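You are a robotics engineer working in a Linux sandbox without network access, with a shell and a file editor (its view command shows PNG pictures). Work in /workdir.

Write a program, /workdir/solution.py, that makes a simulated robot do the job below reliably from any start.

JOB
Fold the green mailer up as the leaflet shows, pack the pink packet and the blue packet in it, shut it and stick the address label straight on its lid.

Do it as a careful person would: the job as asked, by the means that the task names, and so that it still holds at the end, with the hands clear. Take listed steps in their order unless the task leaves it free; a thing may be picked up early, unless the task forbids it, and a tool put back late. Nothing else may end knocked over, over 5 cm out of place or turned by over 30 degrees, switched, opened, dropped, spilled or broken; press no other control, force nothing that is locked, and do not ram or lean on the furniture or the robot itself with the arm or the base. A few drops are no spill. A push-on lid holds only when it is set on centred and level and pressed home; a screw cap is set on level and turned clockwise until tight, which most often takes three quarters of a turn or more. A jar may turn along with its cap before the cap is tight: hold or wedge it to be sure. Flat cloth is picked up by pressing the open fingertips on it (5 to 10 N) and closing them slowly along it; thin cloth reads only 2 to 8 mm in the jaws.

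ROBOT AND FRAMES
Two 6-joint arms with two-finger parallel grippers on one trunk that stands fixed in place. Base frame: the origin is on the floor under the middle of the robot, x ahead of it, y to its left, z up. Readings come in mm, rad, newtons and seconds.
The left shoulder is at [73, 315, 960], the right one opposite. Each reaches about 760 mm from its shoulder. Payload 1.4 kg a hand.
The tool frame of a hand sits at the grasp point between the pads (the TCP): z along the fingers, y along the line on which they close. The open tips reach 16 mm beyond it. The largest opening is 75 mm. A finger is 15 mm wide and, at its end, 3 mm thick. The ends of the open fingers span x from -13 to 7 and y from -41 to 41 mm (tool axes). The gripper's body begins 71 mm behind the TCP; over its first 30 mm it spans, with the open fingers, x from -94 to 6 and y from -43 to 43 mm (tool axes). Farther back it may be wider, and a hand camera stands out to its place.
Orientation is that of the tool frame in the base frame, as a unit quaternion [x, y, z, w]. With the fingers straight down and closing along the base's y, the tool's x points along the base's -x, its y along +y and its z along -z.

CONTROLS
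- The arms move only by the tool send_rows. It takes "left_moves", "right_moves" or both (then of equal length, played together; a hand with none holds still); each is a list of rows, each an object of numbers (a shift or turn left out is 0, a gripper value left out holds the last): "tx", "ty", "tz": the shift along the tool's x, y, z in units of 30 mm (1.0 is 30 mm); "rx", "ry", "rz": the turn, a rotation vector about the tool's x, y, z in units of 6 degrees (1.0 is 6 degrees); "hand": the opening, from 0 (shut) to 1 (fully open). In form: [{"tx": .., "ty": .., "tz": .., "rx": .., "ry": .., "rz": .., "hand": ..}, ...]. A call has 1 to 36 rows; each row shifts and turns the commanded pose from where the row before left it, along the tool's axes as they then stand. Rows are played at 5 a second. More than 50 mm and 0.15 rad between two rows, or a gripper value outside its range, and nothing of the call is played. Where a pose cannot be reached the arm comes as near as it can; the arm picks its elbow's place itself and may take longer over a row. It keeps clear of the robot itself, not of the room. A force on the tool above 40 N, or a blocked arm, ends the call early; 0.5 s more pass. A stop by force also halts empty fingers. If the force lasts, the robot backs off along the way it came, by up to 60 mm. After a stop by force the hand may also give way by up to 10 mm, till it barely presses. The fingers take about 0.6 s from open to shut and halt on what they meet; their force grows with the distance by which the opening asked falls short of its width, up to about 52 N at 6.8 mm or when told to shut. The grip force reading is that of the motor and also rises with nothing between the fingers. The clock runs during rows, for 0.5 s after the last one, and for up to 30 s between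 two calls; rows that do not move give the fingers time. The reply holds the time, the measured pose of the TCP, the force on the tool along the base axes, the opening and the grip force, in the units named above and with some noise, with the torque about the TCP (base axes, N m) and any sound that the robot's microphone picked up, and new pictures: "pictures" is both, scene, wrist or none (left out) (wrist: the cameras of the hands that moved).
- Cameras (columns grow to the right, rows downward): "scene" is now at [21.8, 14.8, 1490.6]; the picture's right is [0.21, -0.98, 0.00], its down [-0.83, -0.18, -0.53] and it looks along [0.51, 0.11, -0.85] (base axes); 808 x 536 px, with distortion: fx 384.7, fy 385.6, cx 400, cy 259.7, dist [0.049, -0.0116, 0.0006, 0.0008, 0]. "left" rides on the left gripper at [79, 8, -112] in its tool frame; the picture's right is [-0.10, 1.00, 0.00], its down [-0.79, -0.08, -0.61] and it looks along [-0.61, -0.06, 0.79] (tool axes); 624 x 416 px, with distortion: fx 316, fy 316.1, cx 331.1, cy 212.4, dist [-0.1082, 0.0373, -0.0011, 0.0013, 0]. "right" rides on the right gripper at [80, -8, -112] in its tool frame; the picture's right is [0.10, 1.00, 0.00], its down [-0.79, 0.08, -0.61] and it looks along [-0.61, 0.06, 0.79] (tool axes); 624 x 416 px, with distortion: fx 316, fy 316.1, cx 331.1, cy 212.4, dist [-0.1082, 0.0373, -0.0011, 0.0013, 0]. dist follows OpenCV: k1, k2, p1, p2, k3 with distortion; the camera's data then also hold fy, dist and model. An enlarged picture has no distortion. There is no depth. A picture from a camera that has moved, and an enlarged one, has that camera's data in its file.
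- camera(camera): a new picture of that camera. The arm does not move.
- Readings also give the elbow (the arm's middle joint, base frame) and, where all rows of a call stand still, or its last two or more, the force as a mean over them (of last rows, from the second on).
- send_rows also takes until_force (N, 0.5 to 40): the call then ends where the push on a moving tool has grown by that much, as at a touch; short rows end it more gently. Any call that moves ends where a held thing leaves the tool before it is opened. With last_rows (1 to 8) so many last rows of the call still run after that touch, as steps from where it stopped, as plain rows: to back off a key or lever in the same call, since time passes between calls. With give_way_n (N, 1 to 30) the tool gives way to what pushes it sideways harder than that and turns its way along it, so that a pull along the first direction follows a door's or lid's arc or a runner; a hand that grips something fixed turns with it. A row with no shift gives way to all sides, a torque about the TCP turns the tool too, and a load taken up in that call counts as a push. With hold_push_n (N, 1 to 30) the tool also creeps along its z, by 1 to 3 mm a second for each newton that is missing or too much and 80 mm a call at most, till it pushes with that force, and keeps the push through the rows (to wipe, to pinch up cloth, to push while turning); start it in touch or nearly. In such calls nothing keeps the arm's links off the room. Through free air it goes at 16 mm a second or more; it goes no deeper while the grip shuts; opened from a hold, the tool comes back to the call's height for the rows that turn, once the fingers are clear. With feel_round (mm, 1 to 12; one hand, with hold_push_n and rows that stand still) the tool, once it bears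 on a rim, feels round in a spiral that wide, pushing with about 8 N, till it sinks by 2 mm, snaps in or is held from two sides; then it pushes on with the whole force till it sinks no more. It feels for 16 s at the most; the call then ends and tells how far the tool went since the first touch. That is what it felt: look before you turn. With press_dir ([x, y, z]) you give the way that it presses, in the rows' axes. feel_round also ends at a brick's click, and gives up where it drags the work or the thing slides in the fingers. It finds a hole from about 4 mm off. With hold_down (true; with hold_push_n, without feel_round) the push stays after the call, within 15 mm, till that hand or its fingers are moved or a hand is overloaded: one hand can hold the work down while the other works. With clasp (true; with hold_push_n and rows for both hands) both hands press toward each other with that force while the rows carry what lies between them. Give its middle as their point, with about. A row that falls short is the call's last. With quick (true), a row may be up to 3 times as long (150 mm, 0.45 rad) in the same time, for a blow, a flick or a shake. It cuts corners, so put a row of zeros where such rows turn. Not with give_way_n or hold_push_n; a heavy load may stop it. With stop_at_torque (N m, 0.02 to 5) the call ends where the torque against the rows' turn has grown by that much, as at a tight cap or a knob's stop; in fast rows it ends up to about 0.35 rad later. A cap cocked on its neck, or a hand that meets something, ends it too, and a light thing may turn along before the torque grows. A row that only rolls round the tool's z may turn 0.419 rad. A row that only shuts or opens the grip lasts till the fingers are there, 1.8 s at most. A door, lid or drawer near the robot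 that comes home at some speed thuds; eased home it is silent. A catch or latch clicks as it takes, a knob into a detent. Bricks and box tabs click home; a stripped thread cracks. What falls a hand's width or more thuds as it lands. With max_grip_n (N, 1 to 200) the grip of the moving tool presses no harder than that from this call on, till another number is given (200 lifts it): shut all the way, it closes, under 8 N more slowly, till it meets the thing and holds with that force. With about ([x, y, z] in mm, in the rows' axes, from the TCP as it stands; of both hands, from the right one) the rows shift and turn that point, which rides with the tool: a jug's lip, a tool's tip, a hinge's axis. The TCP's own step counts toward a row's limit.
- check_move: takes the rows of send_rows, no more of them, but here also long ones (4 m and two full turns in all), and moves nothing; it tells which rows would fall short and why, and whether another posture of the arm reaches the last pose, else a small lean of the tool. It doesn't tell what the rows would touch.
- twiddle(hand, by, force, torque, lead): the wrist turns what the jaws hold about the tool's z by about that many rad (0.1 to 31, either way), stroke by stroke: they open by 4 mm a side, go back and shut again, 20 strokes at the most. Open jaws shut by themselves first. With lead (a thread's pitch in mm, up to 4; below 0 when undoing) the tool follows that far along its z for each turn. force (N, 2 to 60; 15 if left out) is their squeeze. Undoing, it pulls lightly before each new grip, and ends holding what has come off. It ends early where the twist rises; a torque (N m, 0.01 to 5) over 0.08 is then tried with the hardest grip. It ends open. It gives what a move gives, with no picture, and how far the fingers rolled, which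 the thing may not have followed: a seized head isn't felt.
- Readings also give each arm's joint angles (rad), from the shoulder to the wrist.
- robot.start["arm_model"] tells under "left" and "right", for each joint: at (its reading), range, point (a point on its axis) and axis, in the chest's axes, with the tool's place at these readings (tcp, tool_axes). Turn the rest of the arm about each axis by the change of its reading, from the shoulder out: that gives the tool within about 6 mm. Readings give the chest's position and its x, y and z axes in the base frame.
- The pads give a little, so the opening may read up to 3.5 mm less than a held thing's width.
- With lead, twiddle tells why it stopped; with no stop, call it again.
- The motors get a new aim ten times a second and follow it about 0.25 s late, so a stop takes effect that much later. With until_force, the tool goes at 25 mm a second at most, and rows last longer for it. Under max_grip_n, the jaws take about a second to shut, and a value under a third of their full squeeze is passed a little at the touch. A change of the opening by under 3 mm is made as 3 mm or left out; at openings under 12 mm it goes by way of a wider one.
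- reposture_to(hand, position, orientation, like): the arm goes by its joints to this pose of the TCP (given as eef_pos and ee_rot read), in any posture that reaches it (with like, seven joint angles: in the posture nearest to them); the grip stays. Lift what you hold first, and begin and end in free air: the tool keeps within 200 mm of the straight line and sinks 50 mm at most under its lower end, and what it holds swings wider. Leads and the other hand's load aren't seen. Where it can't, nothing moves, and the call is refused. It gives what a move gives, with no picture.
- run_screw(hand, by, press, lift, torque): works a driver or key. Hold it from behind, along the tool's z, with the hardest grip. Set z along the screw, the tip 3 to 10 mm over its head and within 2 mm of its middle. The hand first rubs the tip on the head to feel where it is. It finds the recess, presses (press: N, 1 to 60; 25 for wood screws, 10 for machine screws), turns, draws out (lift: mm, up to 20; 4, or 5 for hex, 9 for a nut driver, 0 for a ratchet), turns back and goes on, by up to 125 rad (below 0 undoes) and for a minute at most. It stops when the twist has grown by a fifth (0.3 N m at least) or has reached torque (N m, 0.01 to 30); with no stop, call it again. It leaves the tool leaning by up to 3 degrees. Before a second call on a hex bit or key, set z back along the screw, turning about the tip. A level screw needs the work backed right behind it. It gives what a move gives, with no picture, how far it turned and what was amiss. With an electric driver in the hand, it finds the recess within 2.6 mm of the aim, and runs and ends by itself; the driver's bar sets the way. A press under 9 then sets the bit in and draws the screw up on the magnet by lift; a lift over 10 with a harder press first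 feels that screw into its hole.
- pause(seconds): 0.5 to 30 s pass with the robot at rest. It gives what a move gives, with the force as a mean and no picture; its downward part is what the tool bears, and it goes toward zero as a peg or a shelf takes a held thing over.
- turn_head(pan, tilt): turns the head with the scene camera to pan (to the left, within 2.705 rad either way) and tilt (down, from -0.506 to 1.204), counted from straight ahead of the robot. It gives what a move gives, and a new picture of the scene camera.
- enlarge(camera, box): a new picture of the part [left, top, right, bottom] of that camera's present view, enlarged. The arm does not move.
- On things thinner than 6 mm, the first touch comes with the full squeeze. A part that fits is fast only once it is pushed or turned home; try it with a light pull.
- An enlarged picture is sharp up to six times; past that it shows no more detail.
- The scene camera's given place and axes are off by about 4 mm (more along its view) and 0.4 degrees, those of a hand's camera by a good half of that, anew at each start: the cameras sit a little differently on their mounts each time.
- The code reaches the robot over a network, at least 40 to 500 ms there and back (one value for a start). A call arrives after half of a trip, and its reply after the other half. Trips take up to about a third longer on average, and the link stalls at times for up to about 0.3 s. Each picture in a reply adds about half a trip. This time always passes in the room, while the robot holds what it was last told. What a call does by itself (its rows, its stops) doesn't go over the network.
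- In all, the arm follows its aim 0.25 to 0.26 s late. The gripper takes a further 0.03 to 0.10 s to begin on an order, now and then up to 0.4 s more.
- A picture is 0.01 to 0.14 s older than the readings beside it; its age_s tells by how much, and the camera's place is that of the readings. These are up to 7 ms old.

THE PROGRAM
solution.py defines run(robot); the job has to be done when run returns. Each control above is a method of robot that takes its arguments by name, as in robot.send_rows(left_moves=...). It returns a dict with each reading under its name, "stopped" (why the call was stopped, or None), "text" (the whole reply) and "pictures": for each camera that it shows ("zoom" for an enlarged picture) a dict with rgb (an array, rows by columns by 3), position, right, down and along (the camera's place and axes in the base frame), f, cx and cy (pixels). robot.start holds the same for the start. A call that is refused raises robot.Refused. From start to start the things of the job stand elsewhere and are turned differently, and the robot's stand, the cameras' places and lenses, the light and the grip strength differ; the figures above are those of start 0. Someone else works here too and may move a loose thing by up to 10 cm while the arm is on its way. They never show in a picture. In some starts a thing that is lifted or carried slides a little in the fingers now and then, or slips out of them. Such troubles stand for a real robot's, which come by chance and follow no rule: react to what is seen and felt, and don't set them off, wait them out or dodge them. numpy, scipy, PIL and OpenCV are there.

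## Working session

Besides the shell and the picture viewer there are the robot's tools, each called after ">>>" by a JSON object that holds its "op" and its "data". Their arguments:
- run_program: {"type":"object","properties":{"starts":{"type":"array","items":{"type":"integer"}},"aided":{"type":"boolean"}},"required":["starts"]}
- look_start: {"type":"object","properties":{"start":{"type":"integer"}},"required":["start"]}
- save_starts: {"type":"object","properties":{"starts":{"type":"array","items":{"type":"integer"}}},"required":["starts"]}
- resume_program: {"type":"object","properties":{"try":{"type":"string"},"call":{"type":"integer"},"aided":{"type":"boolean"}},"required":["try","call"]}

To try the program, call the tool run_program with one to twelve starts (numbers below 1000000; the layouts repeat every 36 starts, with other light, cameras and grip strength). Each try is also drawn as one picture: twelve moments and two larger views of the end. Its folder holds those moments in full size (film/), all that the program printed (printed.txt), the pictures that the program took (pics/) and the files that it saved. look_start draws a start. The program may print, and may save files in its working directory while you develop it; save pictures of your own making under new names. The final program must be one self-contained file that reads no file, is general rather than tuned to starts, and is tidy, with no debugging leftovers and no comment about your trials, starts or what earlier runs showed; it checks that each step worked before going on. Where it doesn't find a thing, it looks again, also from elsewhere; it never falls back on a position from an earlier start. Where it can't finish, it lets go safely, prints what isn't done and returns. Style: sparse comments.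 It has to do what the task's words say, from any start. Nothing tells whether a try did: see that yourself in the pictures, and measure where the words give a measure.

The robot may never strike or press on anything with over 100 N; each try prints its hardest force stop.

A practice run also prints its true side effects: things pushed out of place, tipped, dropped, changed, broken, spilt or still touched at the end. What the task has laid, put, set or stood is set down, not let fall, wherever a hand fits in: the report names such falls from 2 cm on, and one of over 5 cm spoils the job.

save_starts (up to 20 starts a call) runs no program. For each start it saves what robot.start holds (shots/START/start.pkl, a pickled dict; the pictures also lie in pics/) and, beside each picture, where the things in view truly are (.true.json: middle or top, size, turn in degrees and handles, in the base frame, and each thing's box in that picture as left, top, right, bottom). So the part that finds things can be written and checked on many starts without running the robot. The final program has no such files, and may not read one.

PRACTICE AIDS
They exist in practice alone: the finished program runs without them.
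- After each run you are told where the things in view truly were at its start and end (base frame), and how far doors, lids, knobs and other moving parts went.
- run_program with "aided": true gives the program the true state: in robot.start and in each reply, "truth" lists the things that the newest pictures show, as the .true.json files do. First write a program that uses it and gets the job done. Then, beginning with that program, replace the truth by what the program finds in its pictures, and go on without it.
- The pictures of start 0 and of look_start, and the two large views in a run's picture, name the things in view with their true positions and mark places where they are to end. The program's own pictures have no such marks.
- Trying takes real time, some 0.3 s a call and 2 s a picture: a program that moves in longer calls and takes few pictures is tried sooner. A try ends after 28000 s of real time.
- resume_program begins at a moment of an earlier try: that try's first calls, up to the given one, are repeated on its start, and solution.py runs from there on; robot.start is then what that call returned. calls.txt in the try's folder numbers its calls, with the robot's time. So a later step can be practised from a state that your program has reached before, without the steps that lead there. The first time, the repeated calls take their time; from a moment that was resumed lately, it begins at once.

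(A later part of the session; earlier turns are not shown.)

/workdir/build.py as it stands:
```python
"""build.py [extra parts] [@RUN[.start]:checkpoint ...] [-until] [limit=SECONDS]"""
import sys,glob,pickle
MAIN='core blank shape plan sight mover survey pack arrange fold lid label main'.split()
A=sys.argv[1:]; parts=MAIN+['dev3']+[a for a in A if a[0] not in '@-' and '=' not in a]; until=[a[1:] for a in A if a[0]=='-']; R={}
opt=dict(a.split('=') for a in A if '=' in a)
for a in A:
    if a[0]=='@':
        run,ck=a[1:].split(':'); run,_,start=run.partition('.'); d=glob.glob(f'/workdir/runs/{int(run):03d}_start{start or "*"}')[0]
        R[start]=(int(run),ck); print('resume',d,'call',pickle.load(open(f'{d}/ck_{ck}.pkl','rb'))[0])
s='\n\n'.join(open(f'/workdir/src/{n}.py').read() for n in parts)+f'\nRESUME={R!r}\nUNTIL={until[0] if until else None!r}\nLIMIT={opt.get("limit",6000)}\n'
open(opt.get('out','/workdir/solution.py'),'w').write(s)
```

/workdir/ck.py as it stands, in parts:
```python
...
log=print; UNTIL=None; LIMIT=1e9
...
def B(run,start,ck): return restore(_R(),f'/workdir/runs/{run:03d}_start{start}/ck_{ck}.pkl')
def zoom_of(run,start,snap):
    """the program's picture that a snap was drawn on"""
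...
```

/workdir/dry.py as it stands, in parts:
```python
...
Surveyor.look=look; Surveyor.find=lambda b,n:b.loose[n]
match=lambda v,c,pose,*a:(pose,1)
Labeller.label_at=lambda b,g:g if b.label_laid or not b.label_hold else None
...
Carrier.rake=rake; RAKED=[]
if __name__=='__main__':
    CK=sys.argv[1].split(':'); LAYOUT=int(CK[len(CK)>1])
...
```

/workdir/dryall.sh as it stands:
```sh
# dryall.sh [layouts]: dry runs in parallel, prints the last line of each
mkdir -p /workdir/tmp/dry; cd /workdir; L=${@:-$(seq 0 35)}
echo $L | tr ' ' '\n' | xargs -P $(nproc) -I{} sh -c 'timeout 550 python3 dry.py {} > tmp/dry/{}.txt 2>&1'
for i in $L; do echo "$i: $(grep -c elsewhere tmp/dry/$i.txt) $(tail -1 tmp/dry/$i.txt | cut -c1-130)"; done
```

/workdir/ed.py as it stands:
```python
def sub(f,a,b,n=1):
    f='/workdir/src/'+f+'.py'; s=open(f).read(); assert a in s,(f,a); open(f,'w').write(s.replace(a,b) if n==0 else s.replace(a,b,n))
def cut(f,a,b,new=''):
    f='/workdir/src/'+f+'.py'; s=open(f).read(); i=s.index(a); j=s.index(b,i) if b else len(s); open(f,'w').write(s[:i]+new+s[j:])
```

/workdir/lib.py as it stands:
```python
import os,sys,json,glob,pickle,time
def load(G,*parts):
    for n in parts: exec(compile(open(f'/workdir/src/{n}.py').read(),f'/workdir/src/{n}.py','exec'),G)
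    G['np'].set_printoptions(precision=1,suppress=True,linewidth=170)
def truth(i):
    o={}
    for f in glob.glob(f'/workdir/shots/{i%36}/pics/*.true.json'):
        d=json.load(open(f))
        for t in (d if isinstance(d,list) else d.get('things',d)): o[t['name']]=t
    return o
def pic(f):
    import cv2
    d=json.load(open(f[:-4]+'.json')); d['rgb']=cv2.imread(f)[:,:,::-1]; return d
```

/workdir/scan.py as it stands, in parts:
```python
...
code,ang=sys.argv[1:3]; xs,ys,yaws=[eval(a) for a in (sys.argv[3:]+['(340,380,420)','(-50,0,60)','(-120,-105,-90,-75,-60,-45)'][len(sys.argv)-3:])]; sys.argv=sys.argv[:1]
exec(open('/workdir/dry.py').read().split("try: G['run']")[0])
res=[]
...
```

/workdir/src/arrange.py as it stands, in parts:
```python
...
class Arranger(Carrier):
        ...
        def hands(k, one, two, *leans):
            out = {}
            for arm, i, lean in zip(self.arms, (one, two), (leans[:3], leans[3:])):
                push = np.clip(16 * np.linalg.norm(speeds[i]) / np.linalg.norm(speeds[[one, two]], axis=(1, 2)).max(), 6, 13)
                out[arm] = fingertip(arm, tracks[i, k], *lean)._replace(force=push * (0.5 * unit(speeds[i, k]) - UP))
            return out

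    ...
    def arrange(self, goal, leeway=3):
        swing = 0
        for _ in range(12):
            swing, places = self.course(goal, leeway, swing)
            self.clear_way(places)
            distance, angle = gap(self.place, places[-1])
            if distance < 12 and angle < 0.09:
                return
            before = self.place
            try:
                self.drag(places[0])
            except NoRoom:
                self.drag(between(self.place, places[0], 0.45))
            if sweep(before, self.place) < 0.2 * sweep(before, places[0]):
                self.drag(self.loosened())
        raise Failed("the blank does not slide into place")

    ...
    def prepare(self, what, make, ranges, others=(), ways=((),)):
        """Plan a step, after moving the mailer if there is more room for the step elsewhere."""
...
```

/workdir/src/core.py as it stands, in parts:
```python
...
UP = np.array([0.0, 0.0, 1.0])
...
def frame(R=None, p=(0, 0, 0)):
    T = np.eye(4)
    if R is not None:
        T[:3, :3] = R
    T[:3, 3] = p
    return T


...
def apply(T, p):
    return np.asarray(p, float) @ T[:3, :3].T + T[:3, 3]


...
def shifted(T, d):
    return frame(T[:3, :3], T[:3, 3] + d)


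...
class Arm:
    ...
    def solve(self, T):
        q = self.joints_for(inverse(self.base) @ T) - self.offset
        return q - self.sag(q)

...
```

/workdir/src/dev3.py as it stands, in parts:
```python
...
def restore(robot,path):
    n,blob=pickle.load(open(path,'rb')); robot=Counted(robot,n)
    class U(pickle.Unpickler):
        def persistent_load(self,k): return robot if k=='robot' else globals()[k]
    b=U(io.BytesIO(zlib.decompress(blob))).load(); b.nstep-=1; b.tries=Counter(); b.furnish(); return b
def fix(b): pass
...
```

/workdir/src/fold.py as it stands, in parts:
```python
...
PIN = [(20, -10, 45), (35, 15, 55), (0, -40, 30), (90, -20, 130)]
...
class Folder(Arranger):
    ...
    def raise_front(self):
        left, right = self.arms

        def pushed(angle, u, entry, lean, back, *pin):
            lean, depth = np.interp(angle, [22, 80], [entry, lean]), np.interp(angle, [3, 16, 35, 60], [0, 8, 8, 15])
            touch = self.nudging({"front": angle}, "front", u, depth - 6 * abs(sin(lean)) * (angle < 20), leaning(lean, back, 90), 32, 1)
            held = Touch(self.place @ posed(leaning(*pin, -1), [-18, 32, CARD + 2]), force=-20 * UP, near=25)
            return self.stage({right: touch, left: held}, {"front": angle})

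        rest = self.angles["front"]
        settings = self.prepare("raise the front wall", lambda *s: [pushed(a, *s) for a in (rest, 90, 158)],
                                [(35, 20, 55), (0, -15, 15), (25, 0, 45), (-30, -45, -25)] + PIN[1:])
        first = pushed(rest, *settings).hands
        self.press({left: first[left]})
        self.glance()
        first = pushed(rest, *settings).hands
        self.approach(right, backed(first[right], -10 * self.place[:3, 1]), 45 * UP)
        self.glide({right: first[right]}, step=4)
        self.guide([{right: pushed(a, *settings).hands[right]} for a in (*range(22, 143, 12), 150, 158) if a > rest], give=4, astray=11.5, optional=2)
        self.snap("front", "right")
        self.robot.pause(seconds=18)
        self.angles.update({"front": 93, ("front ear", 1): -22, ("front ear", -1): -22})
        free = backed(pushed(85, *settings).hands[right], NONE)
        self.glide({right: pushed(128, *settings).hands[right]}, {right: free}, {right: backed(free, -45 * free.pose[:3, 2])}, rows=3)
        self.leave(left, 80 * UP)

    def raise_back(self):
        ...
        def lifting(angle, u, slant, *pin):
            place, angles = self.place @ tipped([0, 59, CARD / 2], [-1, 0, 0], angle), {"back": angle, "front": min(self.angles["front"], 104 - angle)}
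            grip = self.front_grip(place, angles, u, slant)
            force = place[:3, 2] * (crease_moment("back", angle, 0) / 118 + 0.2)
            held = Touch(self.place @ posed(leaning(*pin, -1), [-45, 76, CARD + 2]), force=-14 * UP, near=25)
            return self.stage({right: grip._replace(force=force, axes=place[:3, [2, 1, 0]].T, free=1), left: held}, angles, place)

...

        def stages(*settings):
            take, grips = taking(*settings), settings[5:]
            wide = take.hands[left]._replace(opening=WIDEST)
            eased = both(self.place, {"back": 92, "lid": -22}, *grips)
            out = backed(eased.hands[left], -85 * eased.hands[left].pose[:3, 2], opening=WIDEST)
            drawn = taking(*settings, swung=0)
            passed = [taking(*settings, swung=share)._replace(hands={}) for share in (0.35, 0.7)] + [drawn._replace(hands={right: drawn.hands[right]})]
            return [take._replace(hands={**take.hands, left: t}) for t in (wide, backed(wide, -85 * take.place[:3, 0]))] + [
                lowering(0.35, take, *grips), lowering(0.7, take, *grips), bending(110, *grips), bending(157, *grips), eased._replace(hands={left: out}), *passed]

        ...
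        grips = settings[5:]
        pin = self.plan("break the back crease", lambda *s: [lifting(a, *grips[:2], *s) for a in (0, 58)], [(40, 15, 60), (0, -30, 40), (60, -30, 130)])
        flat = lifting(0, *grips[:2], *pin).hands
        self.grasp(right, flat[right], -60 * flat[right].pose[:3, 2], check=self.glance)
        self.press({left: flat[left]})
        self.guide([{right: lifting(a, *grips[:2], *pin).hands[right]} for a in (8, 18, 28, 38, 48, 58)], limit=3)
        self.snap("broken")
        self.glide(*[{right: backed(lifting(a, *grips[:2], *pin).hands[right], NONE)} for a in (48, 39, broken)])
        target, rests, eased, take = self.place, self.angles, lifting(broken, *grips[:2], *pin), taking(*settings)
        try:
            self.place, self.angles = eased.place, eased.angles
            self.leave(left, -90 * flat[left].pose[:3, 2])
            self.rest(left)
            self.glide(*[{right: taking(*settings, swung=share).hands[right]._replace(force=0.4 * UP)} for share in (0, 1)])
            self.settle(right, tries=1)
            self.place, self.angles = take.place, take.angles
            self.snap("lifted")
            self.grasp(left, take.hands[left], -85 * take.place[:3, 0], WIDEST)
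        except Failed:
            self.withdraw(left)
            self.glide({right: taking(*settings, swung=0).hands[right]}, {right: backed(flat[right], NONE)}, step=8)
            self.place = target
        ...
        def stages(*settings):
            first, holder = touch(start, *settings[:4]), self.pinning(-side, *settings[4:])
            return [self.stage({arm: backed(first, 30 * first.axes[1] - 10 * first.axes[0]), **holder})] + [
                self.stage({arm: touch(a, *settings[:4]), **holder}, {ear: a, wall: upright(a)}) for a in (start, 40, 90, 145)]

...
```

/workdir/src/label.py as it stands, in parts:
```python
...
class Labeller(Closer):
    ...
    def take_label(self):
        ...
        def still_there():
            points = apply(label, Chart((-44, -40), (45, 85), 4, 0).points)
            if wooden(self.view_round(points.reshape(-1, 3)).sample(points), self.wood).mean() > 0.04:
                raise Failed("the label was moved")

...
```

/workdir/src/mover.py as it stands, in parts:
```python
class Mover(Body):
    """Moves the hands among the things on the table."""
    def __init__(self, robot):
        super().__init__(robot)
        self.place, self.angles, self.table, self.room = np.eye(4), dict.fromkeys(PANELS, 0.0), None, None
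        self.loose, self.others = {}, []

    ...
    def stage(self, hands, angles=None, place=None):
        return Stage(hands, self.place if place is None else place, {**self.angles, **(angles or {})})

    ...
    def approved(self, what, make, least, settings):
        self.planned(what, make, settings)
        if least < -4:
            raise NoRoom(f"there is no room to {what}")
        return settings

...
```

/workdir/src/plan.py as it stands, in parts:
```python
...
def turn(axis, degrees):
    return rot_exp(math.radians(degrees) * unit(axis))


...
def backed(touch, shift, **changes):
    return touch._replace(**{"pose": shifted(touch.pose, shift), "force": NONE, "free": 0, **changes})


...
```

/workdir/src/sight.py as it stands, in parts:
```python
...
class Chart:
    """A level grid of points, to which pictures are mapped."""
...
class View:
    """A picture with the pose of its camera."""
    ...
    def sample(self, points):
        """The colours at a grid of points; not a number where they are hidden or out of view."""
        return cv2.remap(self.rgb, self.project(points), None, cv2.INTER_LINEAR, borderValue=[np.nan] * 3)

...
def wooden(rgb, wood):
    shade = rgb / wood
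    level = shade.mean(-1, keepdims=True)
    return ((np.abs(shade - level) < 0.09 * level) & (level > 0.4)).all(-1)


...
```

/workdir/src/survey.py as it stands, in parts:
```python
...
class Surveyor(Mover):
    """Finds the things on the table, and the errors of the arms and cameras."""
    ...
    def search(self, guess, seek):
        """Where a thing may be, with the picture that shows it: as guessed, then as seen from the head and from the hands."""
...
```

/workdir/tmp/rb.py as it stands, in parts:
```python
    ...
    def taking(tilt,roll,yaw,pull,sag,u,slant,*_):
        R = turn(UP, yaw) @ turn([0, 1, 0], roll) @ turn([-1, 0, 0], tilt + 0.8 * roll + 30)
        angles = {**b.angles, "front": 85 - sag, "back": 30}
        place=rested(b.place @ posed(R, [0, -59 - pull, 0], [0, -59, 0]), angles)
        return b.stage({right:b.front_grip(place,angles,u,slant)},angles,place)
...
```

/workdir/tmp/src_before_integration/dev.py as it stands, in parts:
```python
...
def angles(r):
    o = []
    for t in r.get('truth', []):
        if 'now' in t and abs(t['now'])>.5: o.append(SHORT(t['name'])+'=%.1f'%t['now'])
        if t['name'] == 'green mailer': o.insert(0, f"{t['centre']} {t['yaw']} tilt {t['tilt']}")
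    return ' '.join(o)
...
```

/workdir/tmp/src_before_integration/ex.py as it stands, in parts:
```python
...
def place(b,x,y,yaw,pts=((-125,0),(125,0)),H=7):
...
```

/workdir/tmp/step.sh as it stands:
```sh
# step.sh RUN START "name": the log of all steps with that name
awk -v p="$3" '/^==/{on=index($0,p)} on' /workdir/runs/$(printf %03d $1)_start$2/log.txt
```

```bash
cd /workdir && sed -n '165p' src/fold.py; cat > tmp/rb2.py <<'E'
import sys
sys.argv=['dry.py']+sys.argv[1:]
src=open('/workdir/dry.py').read()
src=src.replace("if __name__=='__main__':","""_g=Mover.glide
def glide(self,*steps,**k):
    if len(steps)==10:
        for h in steps: print(*[np.round(a.solve(t.pose),2).tolist() for a,t in h.items()])
    return _g(self,*steps,**k)
Mover.glide=glide
if 1:""")
exec(src)
E
python3 tmp/rb2.py 91:39:5
```

```text
            self.glide({right: taking(*settings, swung=0).hands[right]}, {right: backed(flat[right], NONE)}, step=8)
== raise the back wall [383, -60, 740] -94 0 s cpu 0
  plan raise the back wall [-5, 25, 36, 100, 30, 35, 18, 183, 16] {'left table': (5, 5), 'left room': (2, 6)}
  plan break the back crease [41, 7, 77] {}
Could not raise the back wall: the right arm does not reach.
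STOPPED the right arm does not reach raise_back:165 glide:88 glide:106 check:214
```

```bash
cd /workdir && python3 - <<'E'
exec(open('/workdir/ed.py').read())
sub('fold','''        target, rests, eased, take = self.place, self.angles, lifting(broken, *grips[:2], *pin), taking(*settings)
''','''        target, rests, eased = self.place, self.angles, lifting(broken, *grips[:2], *pin)
        drawn, take = taking(*settings, swung=0), taking(*settings)
''')
sub('fold','''{right: taking(*settings, swung=share).hands[right]._replace(force=0.4 * UP)} for share in (0, 1)])''','''{right: stage.hands[right]._replace(force=0.4 * UP)} for stage in (drawn, take)])''')
sub('fold','''self.glide({right: taking(*settings, swung=0).hands[right]}, {right''','''self.glide({right: drawn.hands[right]}, {right''')
E
sh dryall.sh 3 11 9 10 13 5 18 20 33 27 0 6 30 2; grep -h NEAR tmp/dry/{3,11,9,10,13,5,18,20,33,27,0,6,30,2}.txt | sort | cut -c1-150 | head -30
```

```text
3: 2 KeyError: 'zoom'
11: 4 KeyError: 'zoom'
9: 4 KeyError: 'zoom'
10: 4 KeyError: 'zoom'
13: 5 KeyError: 'zoom'
5: 4 KeyError: 'zoom'
18: 5 KeyError: 'zoom'
20: 3 KeyError: 'zoom'
33: 4 KeyError: 'zoom'
27: 4 KeyError: 'zoom'
0: 1 KeyError: 'zoom'
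6: 3 KeyError: 'zoom'
30: 2 KeyError: 'zoom'
2: 3 KeyError: 'zoom'
  NEAR right {'cmd': (-1, 2)} 5 raise_front:84 approach:148 glide:109
  NEAR right {'cmd': (-2, 2)} 5 raise_front:84 approach:148 glide:109
  NEAR right {'cmd': (-4, 1)} 3 raise_front:85 glide:109
  NEAR right {'cmd': (-4, 1)} 3 raise_front:85 glide:109
  NEAR right {'cmd': (-7, 3)} 5 raise_front:84 approach:148 glide:109
  NEAR right {'cmd': (-7, 5)} 5 raise_front:84 approach:148 glide:109
  NEAR right {'cmd': (0, 1)} 3 raise_front:85 glide:109
  NEAR right {'cmd': (0, 2)} 2 fold_ear:214 leave:168 glide:109
  NEAR right {'fixed': (-1, 1)} 2 fold_ear:208 guide:122 glide:109
  NEAR right {'fixed': (-1, 1)} 21 fold_ear:215 rest:49 travel:90
  NEAR right {'fixed': (-1, 1)} 30 fold_ear:215 rest:49 travel:90
  NEAR right {'fixed': (-1, 2)} 2 fold_ear:208 guide:122 glide:109
  NEAR right {'fixed': (-1, 2)} 2 fold_ear:214 leave:168 glide:109
  NEAR right {'fixed': (-1, 2)} 4 fold_ear:207 approach:148 glide:109
  NEAR right {'fixed': (-1, 23)} 25 roll_side:290 approach:145 travel:90
  NEAR right {'fixed': (-3, 1)} 2 fold_ear:214 leave:168 glide:109
  NEAR right {'fixed': (-3, 2)} 2 fold_ear:208 guide:122 glide:109
  NEAR right {'fixed': (-3, 2)} 2 fold_ear:214 leave:168 glide:109
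  NEAR right {'fixed': (-4, 2)} 2 fold_ear:208 guide:122 glide:109
  NEAR right {'fixed': (-4, 2)} 2 fold_ear:214 leave:168 glide:109
  NEAR right {'fixed': (-4, 4)} 4 fold_ear:213 glide:109
  NEAR right {'fixed': (-5, 1)} 32 fold_ear:215 rest:49 travel:90
  NEAR right {'fixed': (0, 1)} 4 roll_side:290 approach:148 glide:109
  NEAR right {'hands': (-1, 3)} 6 raise_back:152 glide:109
  NEAR right {'hands': (-2, 1)} 2 raise_back:150 guide:122 glide:109
  NEAR right {'hands': (-8, 28)} 28 raise_front:84 approach:145 travel:90
```

```bash
cd /workdir && cat > tmp/lw.py <<'E'
exec(open('/workdir/ck.py').read())
import glob
for d in sorted(glob.glob('/workdir/runs/091_start*')):
    s=int(d.split('start')[1]); L=open(d+'/log.txt').read().split('\n== '); 
    for blk in L:
        if 'take the label' in blk.split('\n')[0]:
            ck=int(blk.split()[0]); b=B(91,s,ck); m=re.search(r'find s(\d+) label \[(-?\d+), (-?\d+), 815\] (-?\d+)',blk); n=re.search(r'find s(\d+) label at',blk)
            label=frame(turn(UP,int(m[4])),[int(m[2]),int(m[3]),815]); v=View(zoom_of(91,s,int(n[1])),b.sight)
            snap_=cv2.imread(glob.glob(f'{d}/s{int(n[1]):03d}_*')[0]); v.rgb[snap_.max(2)<4]=np.nan
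            out=[]
            for sh in([0,0],[15,0],[-15,0],[0,15],[0,-15],[40,0],[0,40],[-40,0]):
                pts=apply(shifted(label,[*sh,0]), Chart((-44, -40), (45, 85), 4, 0).points); c=v.sample(pts); out.append(wooden(c,b.wood).mean())
            print(s,'visible %.2f'%np.isfinite(v.sample(apply(label, Chart((-44, -40), (45, 85), 4, 0).points))).mean(),np.round(out,2).tolist()); break
E
python3 tmp/lw.py
```

```text
37 visible 1.00 [0.0, 0.03, 0.06, 0.0, 0.01, 0.07, 0.05, 0.23]
38 visible 0.99 [0.0, 0.06, 0.0, 0.0, 0.0, 0.21, 0.09, 0.0]
41 visible 1.00 [0.0, 0.05, 0.0, 0.0, 0.01, 0.2, 0.22, 0.2]
42 visible 1.00 [0.0, 0.02, 0.06, 0.0, 0.04, 0.15, 0.11, 0.21]
45 visible 0.95 [0.0, 0.07, 0.0, 0.0, 0.03, 0.18, 0.19, 0.05]
46 visible 1.00 [0.0, 0.03, 0.06, 0.0, 0.0, 0.09, 0.05, 0.24]
62 visible 1.00 [0.0, 0.06, 0.02, 0.0, 0.01, 0.11, 0.04, 0.18]
63 visible 0.00 [0.0, 0.0, 0.0, 0.0, 0.0, 0.0, 0.0, 0.0]
65 visible 1.00 [0.0, 0.05, 0.06, 0.0, 0.01, 0.06, 0.05, 0.24]
66 visible 0.44 [0.0, 0.02, 0.0, 0.0, 0.03, 0.1, 0.0, 0.03]
```

```bash
cd /workdir && python3 - <<'E'
exec(open('/workdir/ed.py').read())
sub('label','.mean() > 0.04','.mean() > 0.025')
sub('fold','''        rest = self.angles["front"]
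        settings = self.prepare("raise the front wall", lambda *s: [pushed(a, *s) for a in (rest, 90, 158)],
                                [(35, 20, 55), (0, -15, 15), (25, 0, 45), (-30, -45, -25)] + PIN[1:])
''','''        def stages(*settings):
            course = [pushed(angle, *settings) for angle in (rest, 90, 158)]
            return [self.stage({right: backed(course[0].hands[right], -10 * self.place[:3, 1])}), *course]

        rest = self.angles["front"]
        settings = self.prepare("raise the front wall", stages, [(35, 20, 55), (0, -15, 15), (25, 0, 45), (-30, -45, -25)] + PIN[1:])
''')
s=open('dry.py').read().replace("match=lambda","wooden=lambda *a:np.zeros(1); Surveyor.view_round=lambda b,*a:b.wide\nmatch=lambda").replace("wooden=lambda *a:np.zeros(1); ","_w=wooden; wooden=lambda c,w:_w(c,w)&(c.shape[1]>30); "); open('dry.py','w').write(s)
E
sh dryall.sh 3 11 9 10 13 5 18 20 33 27 30; grep NEAR tmp/dry/{3,11,9,10,13,5,18,20,33,27,30}.txt | grep -v "(-[01],\|(0," | cut -c9-150 | head -30; grep -h "plan.*(-" tmp/dry/{3,11,9,10,13,5,18,20,33,27,30}.txt | cut -c1-190
```

```text
3: 2 DONE 1086 s cpu 57
11: 5 DONE 1205 s cpu 81
9: 5 DONE 1137 s cpu 95
10: 4 DONE 1199 s cpu 71
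13: 1 STOPPED there is no room to raise the front wall raise_front:82 prepare:210 approved:36
5: 4 DONE 1190 s cpu 86
18: 6 DONE 1230 s cpu 103
20: 3 DONE 1134 s cpu 73
33: 4 DONE 1145 s cpu 86
27: 1 STOPPED there is no room to break the back crease raise_back:149 plan:40 approved:36
30: 5 DONE 1277 s cpu 95
3.txt:  NEAR right {'fixed': (-13, 4)} 4 take_label:45 approach:148 glide:109
3.txt:  NEAR right {'fixed': (-15, 2)} 20 take_label:49 glide:109
11.txt:  NEAR left {'fixed': (-4, 7)} 7 raise_back:160 leave:168 glide:109
11.txt:  NEAR left {'fixed': (-4, 1)} 32 raise_back:161 rest:49 travel:90
11.txt:  NEAR left {'fixed': (-7, 12)} 21 raise_back:176 glide:109
11.txt:  NEAR right {'fixed': (-11, 4)} 4 take_label:45 approach:148 glide:109
11.txt:  NEAR right {'fixed': (-15, 2)} 20 take_label:49 glide:109
9.txt:  NEAR right {'fixed': (-4, 2)} 2 fold_ear:211 guide:122 glide:109
9.txt:  NEAR right {'fixed': (-4, 4)} 4 fold_ear:216 glide:109
9.txt:  NEAR right {'fixed': (-4, 2)} 2 fold_ear:217 leave:168 glide:109
9.txt:  NEAR right {'fixed': (-5, 1)} 32 fold_ear:218 rest:49 travel:90
9.txt:  NEAR right {'fixed': (-6, 4)} 4 take_label:45 approach:148 glide:109
9.txt:  NEAR right {'fixed': (-13, 2)} 20 take_label:49 glide:109
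10.txt:  NEAR right {'fixed': (-13, 4)} 4 take_label:45 approach:148 glide:109
10.txt:  NEAR right {'fixed': (-15, 2)} 20 take_label:49 glide:109
5.txt:  NEAR right {'fixed': (-3, 2)} 2 fold_ear:217 leave:168 glide:109
5.txt:  NEAR right {'fixed': (-6, 4)} 4 take_label:45 approach:148 glide:109
5.txt:  NEAR right {'fixed': (-13, 2)} 20 take_label:49 glide:109
18.txt:  NEAR right {'fixed': (-11, 4)} 4 take_label:45 approach:148 glide:109
18.txt:  NEAR right {'fixed': (-15, 2)} 20 take_label:49 glide:109
20.txt:  NEAR right {'fixed': (-9, 4)} 4 take_label:45 approach:148 glide:109
20.txt:  NEAR right {'fixed': (-15, 2)} 20 take_label:49 glide:109
33.txt:  NEAR right {'fixed': (-2, 2)} 2 fold_ear:211 guide:122 glide:109
33.txt:  NEAR right {'fixed': (-2, 1)} 2 fold_ear:211 guide:122 glide:109
33.txt:  NEAR right {'fixed': (-2, 5)} 5 fold_ear:216 glide:109
33.txt:  NEAR right {'fixed': (-3, 1)} 2 fold_ear:217 leave:168 glide:109
33.txt:  NEAR right {'fixed': (-3, 4)} 4 take_label:45 approach:148 glide:109
33.txt:  NEAR right {'fixed': (-12, 2)} 20 take_label:49 glide:109
30.txt:  NEAR right {'fixed': (-10, 4)} 4 take_label:45 approach:148 glide:109
30.txt:  NEAR right {'fixed': (-14, 2)} 20 take_label:49 glide:109
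  plan raise the front wall [55, 15, 26, -25, 36, 6, 58] {'right trunk': (-6, 0), 'right room': (-7, 0)}
  plan carry the pink packet [-1, 0, 0, 13, 5, 0, 35] {'left trunk': (-11, 1), 'left room': (5, 1), 'left fingers': (-5, 8)}
  plan break the back crease [41, 16, 58] {'right joints': (-6, 1)}
```

```bash
cd /workdir && python3 - <<'E'
exec(open('/workdir/ed.py').read())
sub('mover','''        if least < -4:
            raise NoRoom''','''        if least < -4 - 2 * self.tries[what]:
            self.tries[what] += 1
            raise NoRoom''')
sub('mover','''        if least < -4 - 2 * self.tries[what]:
            self.tries[what] += 1
''','''        if least < -4 - 2 * min(3, self.cramped[what]):
            self.cramped[what] += 1
''')
sub('mover','self.loose, self.others = {}, []','self.loose, self.others, self.cramped = {}, [], Counter()')
sub('fold','''            passed = [taking(*settings, swung=share)._replace(hands={}) for share in (0.35, 0.7)] + [drawn._replace(hands={right: drawn.hands[right]})]
''','''            passed = [taking(*settings, swung=share)._replace(hands={}) for share in (0.35, 0.7)]
            passed += [stage._replace(hands={right: stage.hands[right]}) for stage in (lifting(58, *grips[:2], 0, 0, 0), taking(*settings, swung=0))]
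''')
sub('fold','''            drawn = taking(*settings, swung=0)
            passed''','''            passed''')
sub('dev3','b.tries=Counter();','b.tries=Counter(); b.cramped=Counter();')
E
cut -c1-170 tmp/dry/13.txt; cut -c1-170 tmp/dry/27.txt | tail -6; grep -h "find.* label \[" runs/083_start13/log.txt | head -1; sh tmp/step.sh 83 13 "raise the front" | grep -v miss | cut -c1-170
```

```text
== find the things [0, 0, 0] 0 0 s cpu 0
table [758, 577, 740] 4 {'pink': '[260, 275, 749] 151', 'blue': '[402, 276, 749] -61', 'feeder': '[490, -376, 815] -70'}
== lay the blank out [262, 51, 740] -90 5 s cpu 0
  course [(99, [[324, -25, -84], [415, -30, -76]])]
  plan carry the pink packet [-1, 180, 0, -12, 0] {}
  set [-0.  1.  0.]
  plan slide the blank [4, 2, 0, 0, 0, 0, 0, 0] {}
  course [(72, [[415, -31, -75]])]
  plan slide the blank [5, 1, 0, 0, 0, -20, -5, 2] {}
  course [(73, [[417, -44, -77]])]
  plan slide the blank [6, 1, 0, 0, 0, 0, 0, 0] {}
  course [(89, [[414, -37, -74]])]
== lift the front wall [361, -54, 740] -77 122 s cpu 3
  plan lift the front wall [-1, 44, -5] {}
== lift the front wall [361, -54, 740] -77 148 s cpu 4
  plan lift the front wall [-1, 44, -5] {}
== raise the front wall [361, -54, 740] -77 174 s cpu 4
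  elsewhere raise the front wall -7.0 7.0 [ 11. -44.  16.]
  course [(138, [[425, -42, -73]])]
  plan raise the front wall [55, 15, 26, -25, 36, 6, 58] {'right trunk': (-6, 0), 'right room': (-7, 0)}
Could not raise the front wall: there is no room to raise the front wall.
STOPPED there is no room to raise the front wall raise_front:82 prepare:210 approved:36
== raise the back wall [441, -115, 740] -71 366 s cpu 20
  plan raise the back wall [-4, 24, 1, 17, 30, 50, -2, 191, 12] {'left table': (5, 5)}
  plan break the back crease [41, 16, 58] {'right joints': (-6, 1)}
    joints right [0.44, 0.94, 0.88, 1.56, 1.57, -1.46]
Could not raise the back wall: there is no room to break the back crease.
STOPPED there is no room to break the back crease raise_back:149 plan:40 approved:36
  find s003 label [490, -363, 815] -68 1.20 true [490, -376, 815] -70
== 3 raise the front wall | call 120 t 256.2 real 429 cpu 10
  plan raise the front wall [50, 7, 37, -25, 42, 18, 41] {}
  glance s045 258 3 [374, -49, 740] -86 true [379, -53, 741] -86 front=12
* s046 front [380, -53, 741] -86 Lfe=-59 Rfe=-59 front=156 open [0.0, 32.1]
  look s047 427 0 [374, -49, 740] -86 true [380, -53, 742] -86 Rfe=-36
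```

```bash
cd /workdir && python3 - <<'E'
exec(open('/workdir/ed.py').read())
sub('arrange','if distance < 12 and angle < 0.09:','if distance < 5 + 2.5 * leeway and angle < 0.09:')
E
GO=1 sh dryall.sh 13 27 4 7 8 12 14 31; grep "plan.*(-\|Could" tmp/dry/{13,27,4,7,8,12,14,31}.txt | cut -c9-190; python3 build.py limit=6800
```

```text
13: 4 DONE 1157 s cpu 66
27: 5 DONE 1318 s cpu 94
4: 5 DONE 1266 s cpu 92
7: 4 DONE 1132 s cpu 58
8: 2 DONE 1059 s cpu 49
12: 3 DONE 1118 s cpu 61
14: 3 DONE 1167 s cpu 75
31: 2 DONE 1105 s cpu 50
```

>>> {"op": "run_program", "data": {"starts": [75,119,49,54,56,69,67,40,43,44,48,50], "aided": true}}

```text
start 75: the program ran to its end; ended at 1569 s after 819 calls; force stops 0; side effects: none; picture: runs/092_start75/film.png
truly, at the start (base frame, mm): green mailer middle [419.0, -120.0, 742.0], turned -89.0 degrees; pink packet middle [240.0, 92.0, 749.0], turned 17.0 degrees; green mailer inside top [423.0, -120.0, 743.0], turned -89.0 degrees; blue packet middle [358.0, 181.0, 749.0], turned -41.0 degrees; address label middle [419.0, -448.0, 815.0], turned -70.0 degrees; green mailer right front ear middle [331.0, -232.0, 742.0], turned to -0.0 degrees (shut 90.0, open 0.0); green mailer left front ear middle [328.0, -10.0, 742.0], turned to -0.0 degrees (shut 90.0, open 0.0); green mailer right outer wall middle [420.0, -240.0, 742.0], turned to -0.0 degrees (shut 90.0, open 0.0); green mailer right wall top middle [420.0, -275.0, 742.0], turned to -0.0 degrees (shut 90.0, open 0.0); green mailer right inner wall middle [421.0, -309.0, 742.0], turned to -0.0 degrees (shut 90.0, open 0.0); green mailer front wall middle [328.0, -121.0, 742.0], turned to -0.0 degrees (shut 90.0, open 0.0); green mailer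 left wall top middle [417.0, 35.0, 742.0], turned to -0.0 degrees (shut 90.0, open 0.0); green mailer left inner wall middle [416.0, 69.0, 742.0], turned to -0.0 degrees (shut 90.0, open 0.0); green mailer left outer wall middle [417.0, 0.0, 742.0], turned to -0.0 degrees (shut 90.0, open 0.0); label feeder middle [454.0, -435.0, 777.0], turned -70.0 degrees; green mailer right back ear middle [509.0, -230.0, 742.0], turned to -0.0 degrees (shut 90.0, open 0.0)
truly, at the end (base frame, mm): green mailer middle [366.0, -129.0, 741.0], turned -82.0 degrees; pink packet middle [373.0, -165.0, 752.0], turned 6.0 degrees; address label middle [366.0, -147.0, 804.0], turned -82.0 degrees; label feeder middle [454.0, -435.0, 777.0], turned -70.0 degrees; green mailer right wall top middle [377.0, -213.0, 805.0], turned to 90.4 degrees (shut 90.0, open 0.0); green mailer right outer wall middle [378.0, -216.0, 773.0], turned to 89.6 degrees (shut 90.0, open 0.0); green mailer right lid wing middle [377.0, -203.0, 779.0], turned to 94.0 degrees (shut 90.0, open 0.0); green mailer right inner wall middle [377.0, -209.0, 773.0], turned to 89.0 degrees (shut 90.0, open 0.0); teal swab middle [448.0, -577.0, 755.0], turned 3.0 degrees; teal swab middle [449.0, -602.0, 755.0], turned 3.0 degrees; green mailer lid middle [366.0, -129.0, 802.0], turned to 91.3 degrees (shut 90.0, open 0.0); green mailer front wall middle [307.0, -137.0, 773.0], turned to 89.4 degrees (shut 90.0, open 0.0); green mailer tuck flap middle [310.0, -136.0, 772.0], turned to 88.3 degrees (shut 90.0, open 0.0); oil stained swab middle [450.0, -627.0, 755.0], turned 3.0 degrees; mailer leaflet middle [621.0, 285.0, 873.0], turned -92.0 degrees; teal swab middle [452.0, -652.0, 755.0], turned 3.0 degrees
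truly, parts that move: green mailer right front ear turns from 90 (shut) to 0 (open) degrees: -0 at the start, -69.3 to 140.3 on the way, 89.5 at the end; green mailer left front ear turns from 90 (shut) to 0 (open) degrees: -0 at the start, -69.3 to 139 on the way, 89.5 at the end; green mailer right outer wall turns from 90 (shut) to 0 (open) degrees: -0 at the start, -0 to 90.4 on the way, 89.6 at the end; green mailer right wall top turns from 90 (shut) to 0 (open) degrees: -0 at the start, -0 to 98 on the way, 90.4 at the end; green mailer right inner wall turns from 90 (shut) to 0 (open) degrees: -0 at the start, -0 to 110.8 on the way, 89 at the end; green mailer front wall turns from 90 (shut) to 0 (open) degrees: -0 at the start, -0 to 158.2 on the way, 89.4 at the end; green mailer left wall top turns from 90 (shut) to 0 (open) degrees: -0 at the start, -0 to 98.3 on the way, 86.7 at the end; green mailer left inner wall turns from 90 (shut) to 0 (open) degrees: -0 at the start, -0 to 108.9 on the way, 92.6 at the end

start 119: the program ran to its end; ended at 1533 s after 768 calls; force stops 0; side effects: none; picture: runs/092_start119/film.png
truly, at the start (base frame, mm): green mailer middle [291.0, -127.0, 741.0], turned -124.0 degrees; pink packet middle [425.0, 162.0, 749.0], turned -113.0 degrees; green mailer inside top [294.0, -129.0, 743.0], turned -124.0 degrees; blue packet middle [298.0, 149.0, 749.0], turned 90.0 degrees; address label middle [215.0, -498.0, 815.0], turned -83.0 degrees; green mailer left front ear middle [279.0, 15.0, 741.0], turned to -0.0 degrees (shut 90.0, open 0.0); green mailer right back ear middle [302.0, -269.0, 741.0], turned to 0.0 degrees (shut 90.0, open 0.0); green mailer left outer wall middle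 [358.0, -28.0, 741.0], turned to -0.0 degrees (shut 90.0, open 0.0); green mailer left wall top middle [378.0, 1.0, 741.0], turned to 0.0 degrees (shut 90.0, open 0.0); green mailer front wall middle [216.0, -76.0, 741.0], turned to 0.0 degrees (shut 90.0, open 0.0); green mailer left inner wall middle [397.0, 29.0, 741.0], turned to 0.0 degrees (shut 90.0, open 0.0); green mailer right outer wall middle [223.0, -226.0, 741.0], turned to -0.0 degrees (shut 90.0, open 0.0); green mailer right wall top middle [203.0, -255.0, 741.0], turned to 0.0 degrees (shut 90.0, open 0.0); green mailer right lid wing middle [383.0, -311.0, 741.0], turned to 0.0 degrees (shut 90.0, open 0.0); green mailer back wall middle [366.0, -178.0, 741.0], turned to -0.0 degrees (shut 90.0, open 0.0); green mailer right inner wall middle [184.0, -284.0, 741.0], turned to 0.0 degrees (shut 90.0, open 0.0)
truly, at the end (base frame, mm): green mailer middle [379.0, -63.0, 741.0], turned -77.0 degrees; pink packet middle [394.0, -99.0, 752.0], turned -168.0 degrees; green mailer inside top [383.0, -63.0, 743.0], turned -77.0 degrees; address label middle [383.0, -78.0, 804.0], turned -77.0 degrees; label feeder middle [252.0, -493.0, 777.0], turned -83.0 degrees; green mailer right wall top middle [398.0, -147.0, 805.0], turned to 89.4 degrees (shut 90.0, open 0.0); green mailer right outer wall middle [398.0, -150.0, 773.0], turned to 89.6 degrees (shut 90.0, open 0.0); green mailer right inner wall middle [397.0, -143.0, 774.0], turned to 89.9 degrees (shut 90.0, open 0.0); green mailer right lid wing middle [396.0, -137.0, 779.0], turned to 94.4 degrees (shut 90.0, open 0.0); green mailer left wall top middle [360.0, 20.0, 805.0], turned to 90.4 degrees (shut 90.0, open 0.0); mailer leaflet middle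 [611.0, 203.0, 873.0], turned -95.0 degrees; green mailer left outer wall middle [360.0, 23.0, 773.0], turned to 89.6 degrees (shut 90.0, open 0.0); green mailer left front ear middle [328.0, 12.0, 772.0], turned to 89.5 degrees (shut 90.0, open 0.0); green mailer left inner wall middle [361.0, 16.0, 773.0], turned to 88.9 degrees (shut 90.0, open 0.0); green mailer left lid wing middle [364.0, 7.0, 779.0], turned to 103.2 degrees (shut 90.0, open 0.0); green mailer front wall middle [321.0, -76.0, 773.0], turned to 89.4 degrees (shut 90.0, open 0.0)
truly, parts that move: green mailer left front ear turns from 90 (shut) to 0 (open) degrees: -0 at the start, -62 to 141.8 on the way, 89.5 at the end; green mailer right back ear turns from 90 (shut) to 0 (open) degrees: 0 at the start, -35.8 to 137.8 on the way, 89.5 at the end; green mailer left outer wall turns from 90 (shut) to 0 (open) degrees: -0 at the start, -1.9 to 90.4 on the way, 89.6 at the end; green mailer left wall top turns from 90 (shut) to 0 (open) degrees: 0 at the start, -0.1 to 98.4 on the way, 90.4 at the end; green mailer front wall turns from 90 (shut) to 0 (open) degrees: 0 at the start, 0 to 155.9 on the way, 89.4 at the end; green mailer left inner wall turns from 90 (shut) to 0 (open) degrees: 0 at the start, 0 to 105.9 on the way, 88.9 at the end; green mailer right outer wall turns from 90 (shut) to 0 (open) degrees: -0 at the start, -0 to 91.1 on the way, 89.6 at the end; green mailer right wall top turns from 90 (shut) to 0 (open) degrees: 0 at the start, 0 to 89.9 on the way, 89.4 at the end

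start 49: the program ran to its end; ended at 1608 s after 805 calls; force stops 0; side effects: none; picture: runs/092_start49/film.png
truly, at the start (base frame, mm): green mailer middle [262.0, 51.0, 741.0], turned -90.0 degrees; pink packet middle [260.0, 275.0, 752.0], turned 151.0 degrees; green mailer inside top [266.0, 51.0, 743.0], turned -90.0 degrees; blue packet middle [402.0, 276.0, 749.0], turned -61.0 degrees; address label middle [490.0, -376.0, 815.0], turned -70.0 degrees; green mailer right outer wall middle [263.0, -69.0, 741.0], turned to 0.0 degrees (shut 90.0, open 0.0); green mailer right wall top middle [263.0, -104.0, 741.0], turned to 0.0 degrees (shut 90.0, open 0.0); green mailer left back ear middle [351.0, 162.0, 741.0], turned to 0.0 degrees (shut 90.0, open 0.0); green mailer left inner wall middle [261.0, 240.0, 741.0], turned to -0.0 degrees (shut 90.0, open 0.0); green mailer left wall top middle [261.0, 205.0, 742.0], turned to -0.0 degrees (shut 90.0, open 0.0); green mailer right inner wall middle [263.0, -139.0, 741.0], turned to 0.0 degrees (shut 90.0, open 0.0); green mailer right back ear middle [352.0, -60.0, 741.0], turned to 0.0 degrees (shut 90.0, open 0.0); green mailer left outer wall middle [261.0, 171.0, 742.0], turned to 0.0 degrees (shut 90.0, open 0.0); green mailer right front ear middle [174.0, -61.0, 741.0], turned to -0.0 degrees (shut 90.0, open 0.0); green mailer left lid wing middle [442.0, 152.0, 741.0], turned to 0.0 degrees (shut 90.0, open 0.0); green mailer back wall middle [353.0, 51.0, 741.0], turned to -0.0 degrees (shut 90.0, open 0.0)
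truly, at the end (base frame, mm): green mailer middle [373.0, -191.0, 741.0], turned -81.0 degrees; pink packet middle [379.0, -230.0, 752.0], turned -170.0 degrees; blue packet middle [374.0, -165.0, 752.0], turned 9.0 degrees; address label middle [376.0, -210.0, 804.0], turned -81.0 degrees; green mailer right wall top middle [387.0, -275.0, 804.0], turned to 90.6 degrees (shut 90.0, open 0.0); green mailer right outer wall middle [388.0, -279.0, 773.0], turned to 89.6 degrees (shut 90.0, open 0.0); green mailer right lid wing middle [387.0, -266.0, 779.0], turned to 93.6 degrees (shut 90.0, open 0.0); green mailer right inner wall middle [387.0, -272.0, 773.0], turned to 88.8 degrees (shut 90.0, open 0.0); green mailer lid middle [374.0, -191.0, 802.0], turned to 91.4 degrees (shut 90.0, open 0.0); green mailer front wall middle [315.0, -201.0, 773.0], turned to 89.4 degrees (shut 90.0, open 0.0); green mailer tuck flap middle [318.0, -201.0, 772.0], turned to 88.2 degrees (shut 90.0, open 0.0); teal swab middle [455.0, -546.0, 755.0], turned 3.0 degrees; label feeder middle [525.0, -363.0, 777.0], turned -70.0 degrees; teal swab middle [457.0, -571.0, 755.0], turned 3.0 degrees; oil stained swab middle [458.0, -596.0, 755.0], turned 3.0 degrees; teal swab middle [460.0, -621.0, 755.0], turned 3.0 degrees
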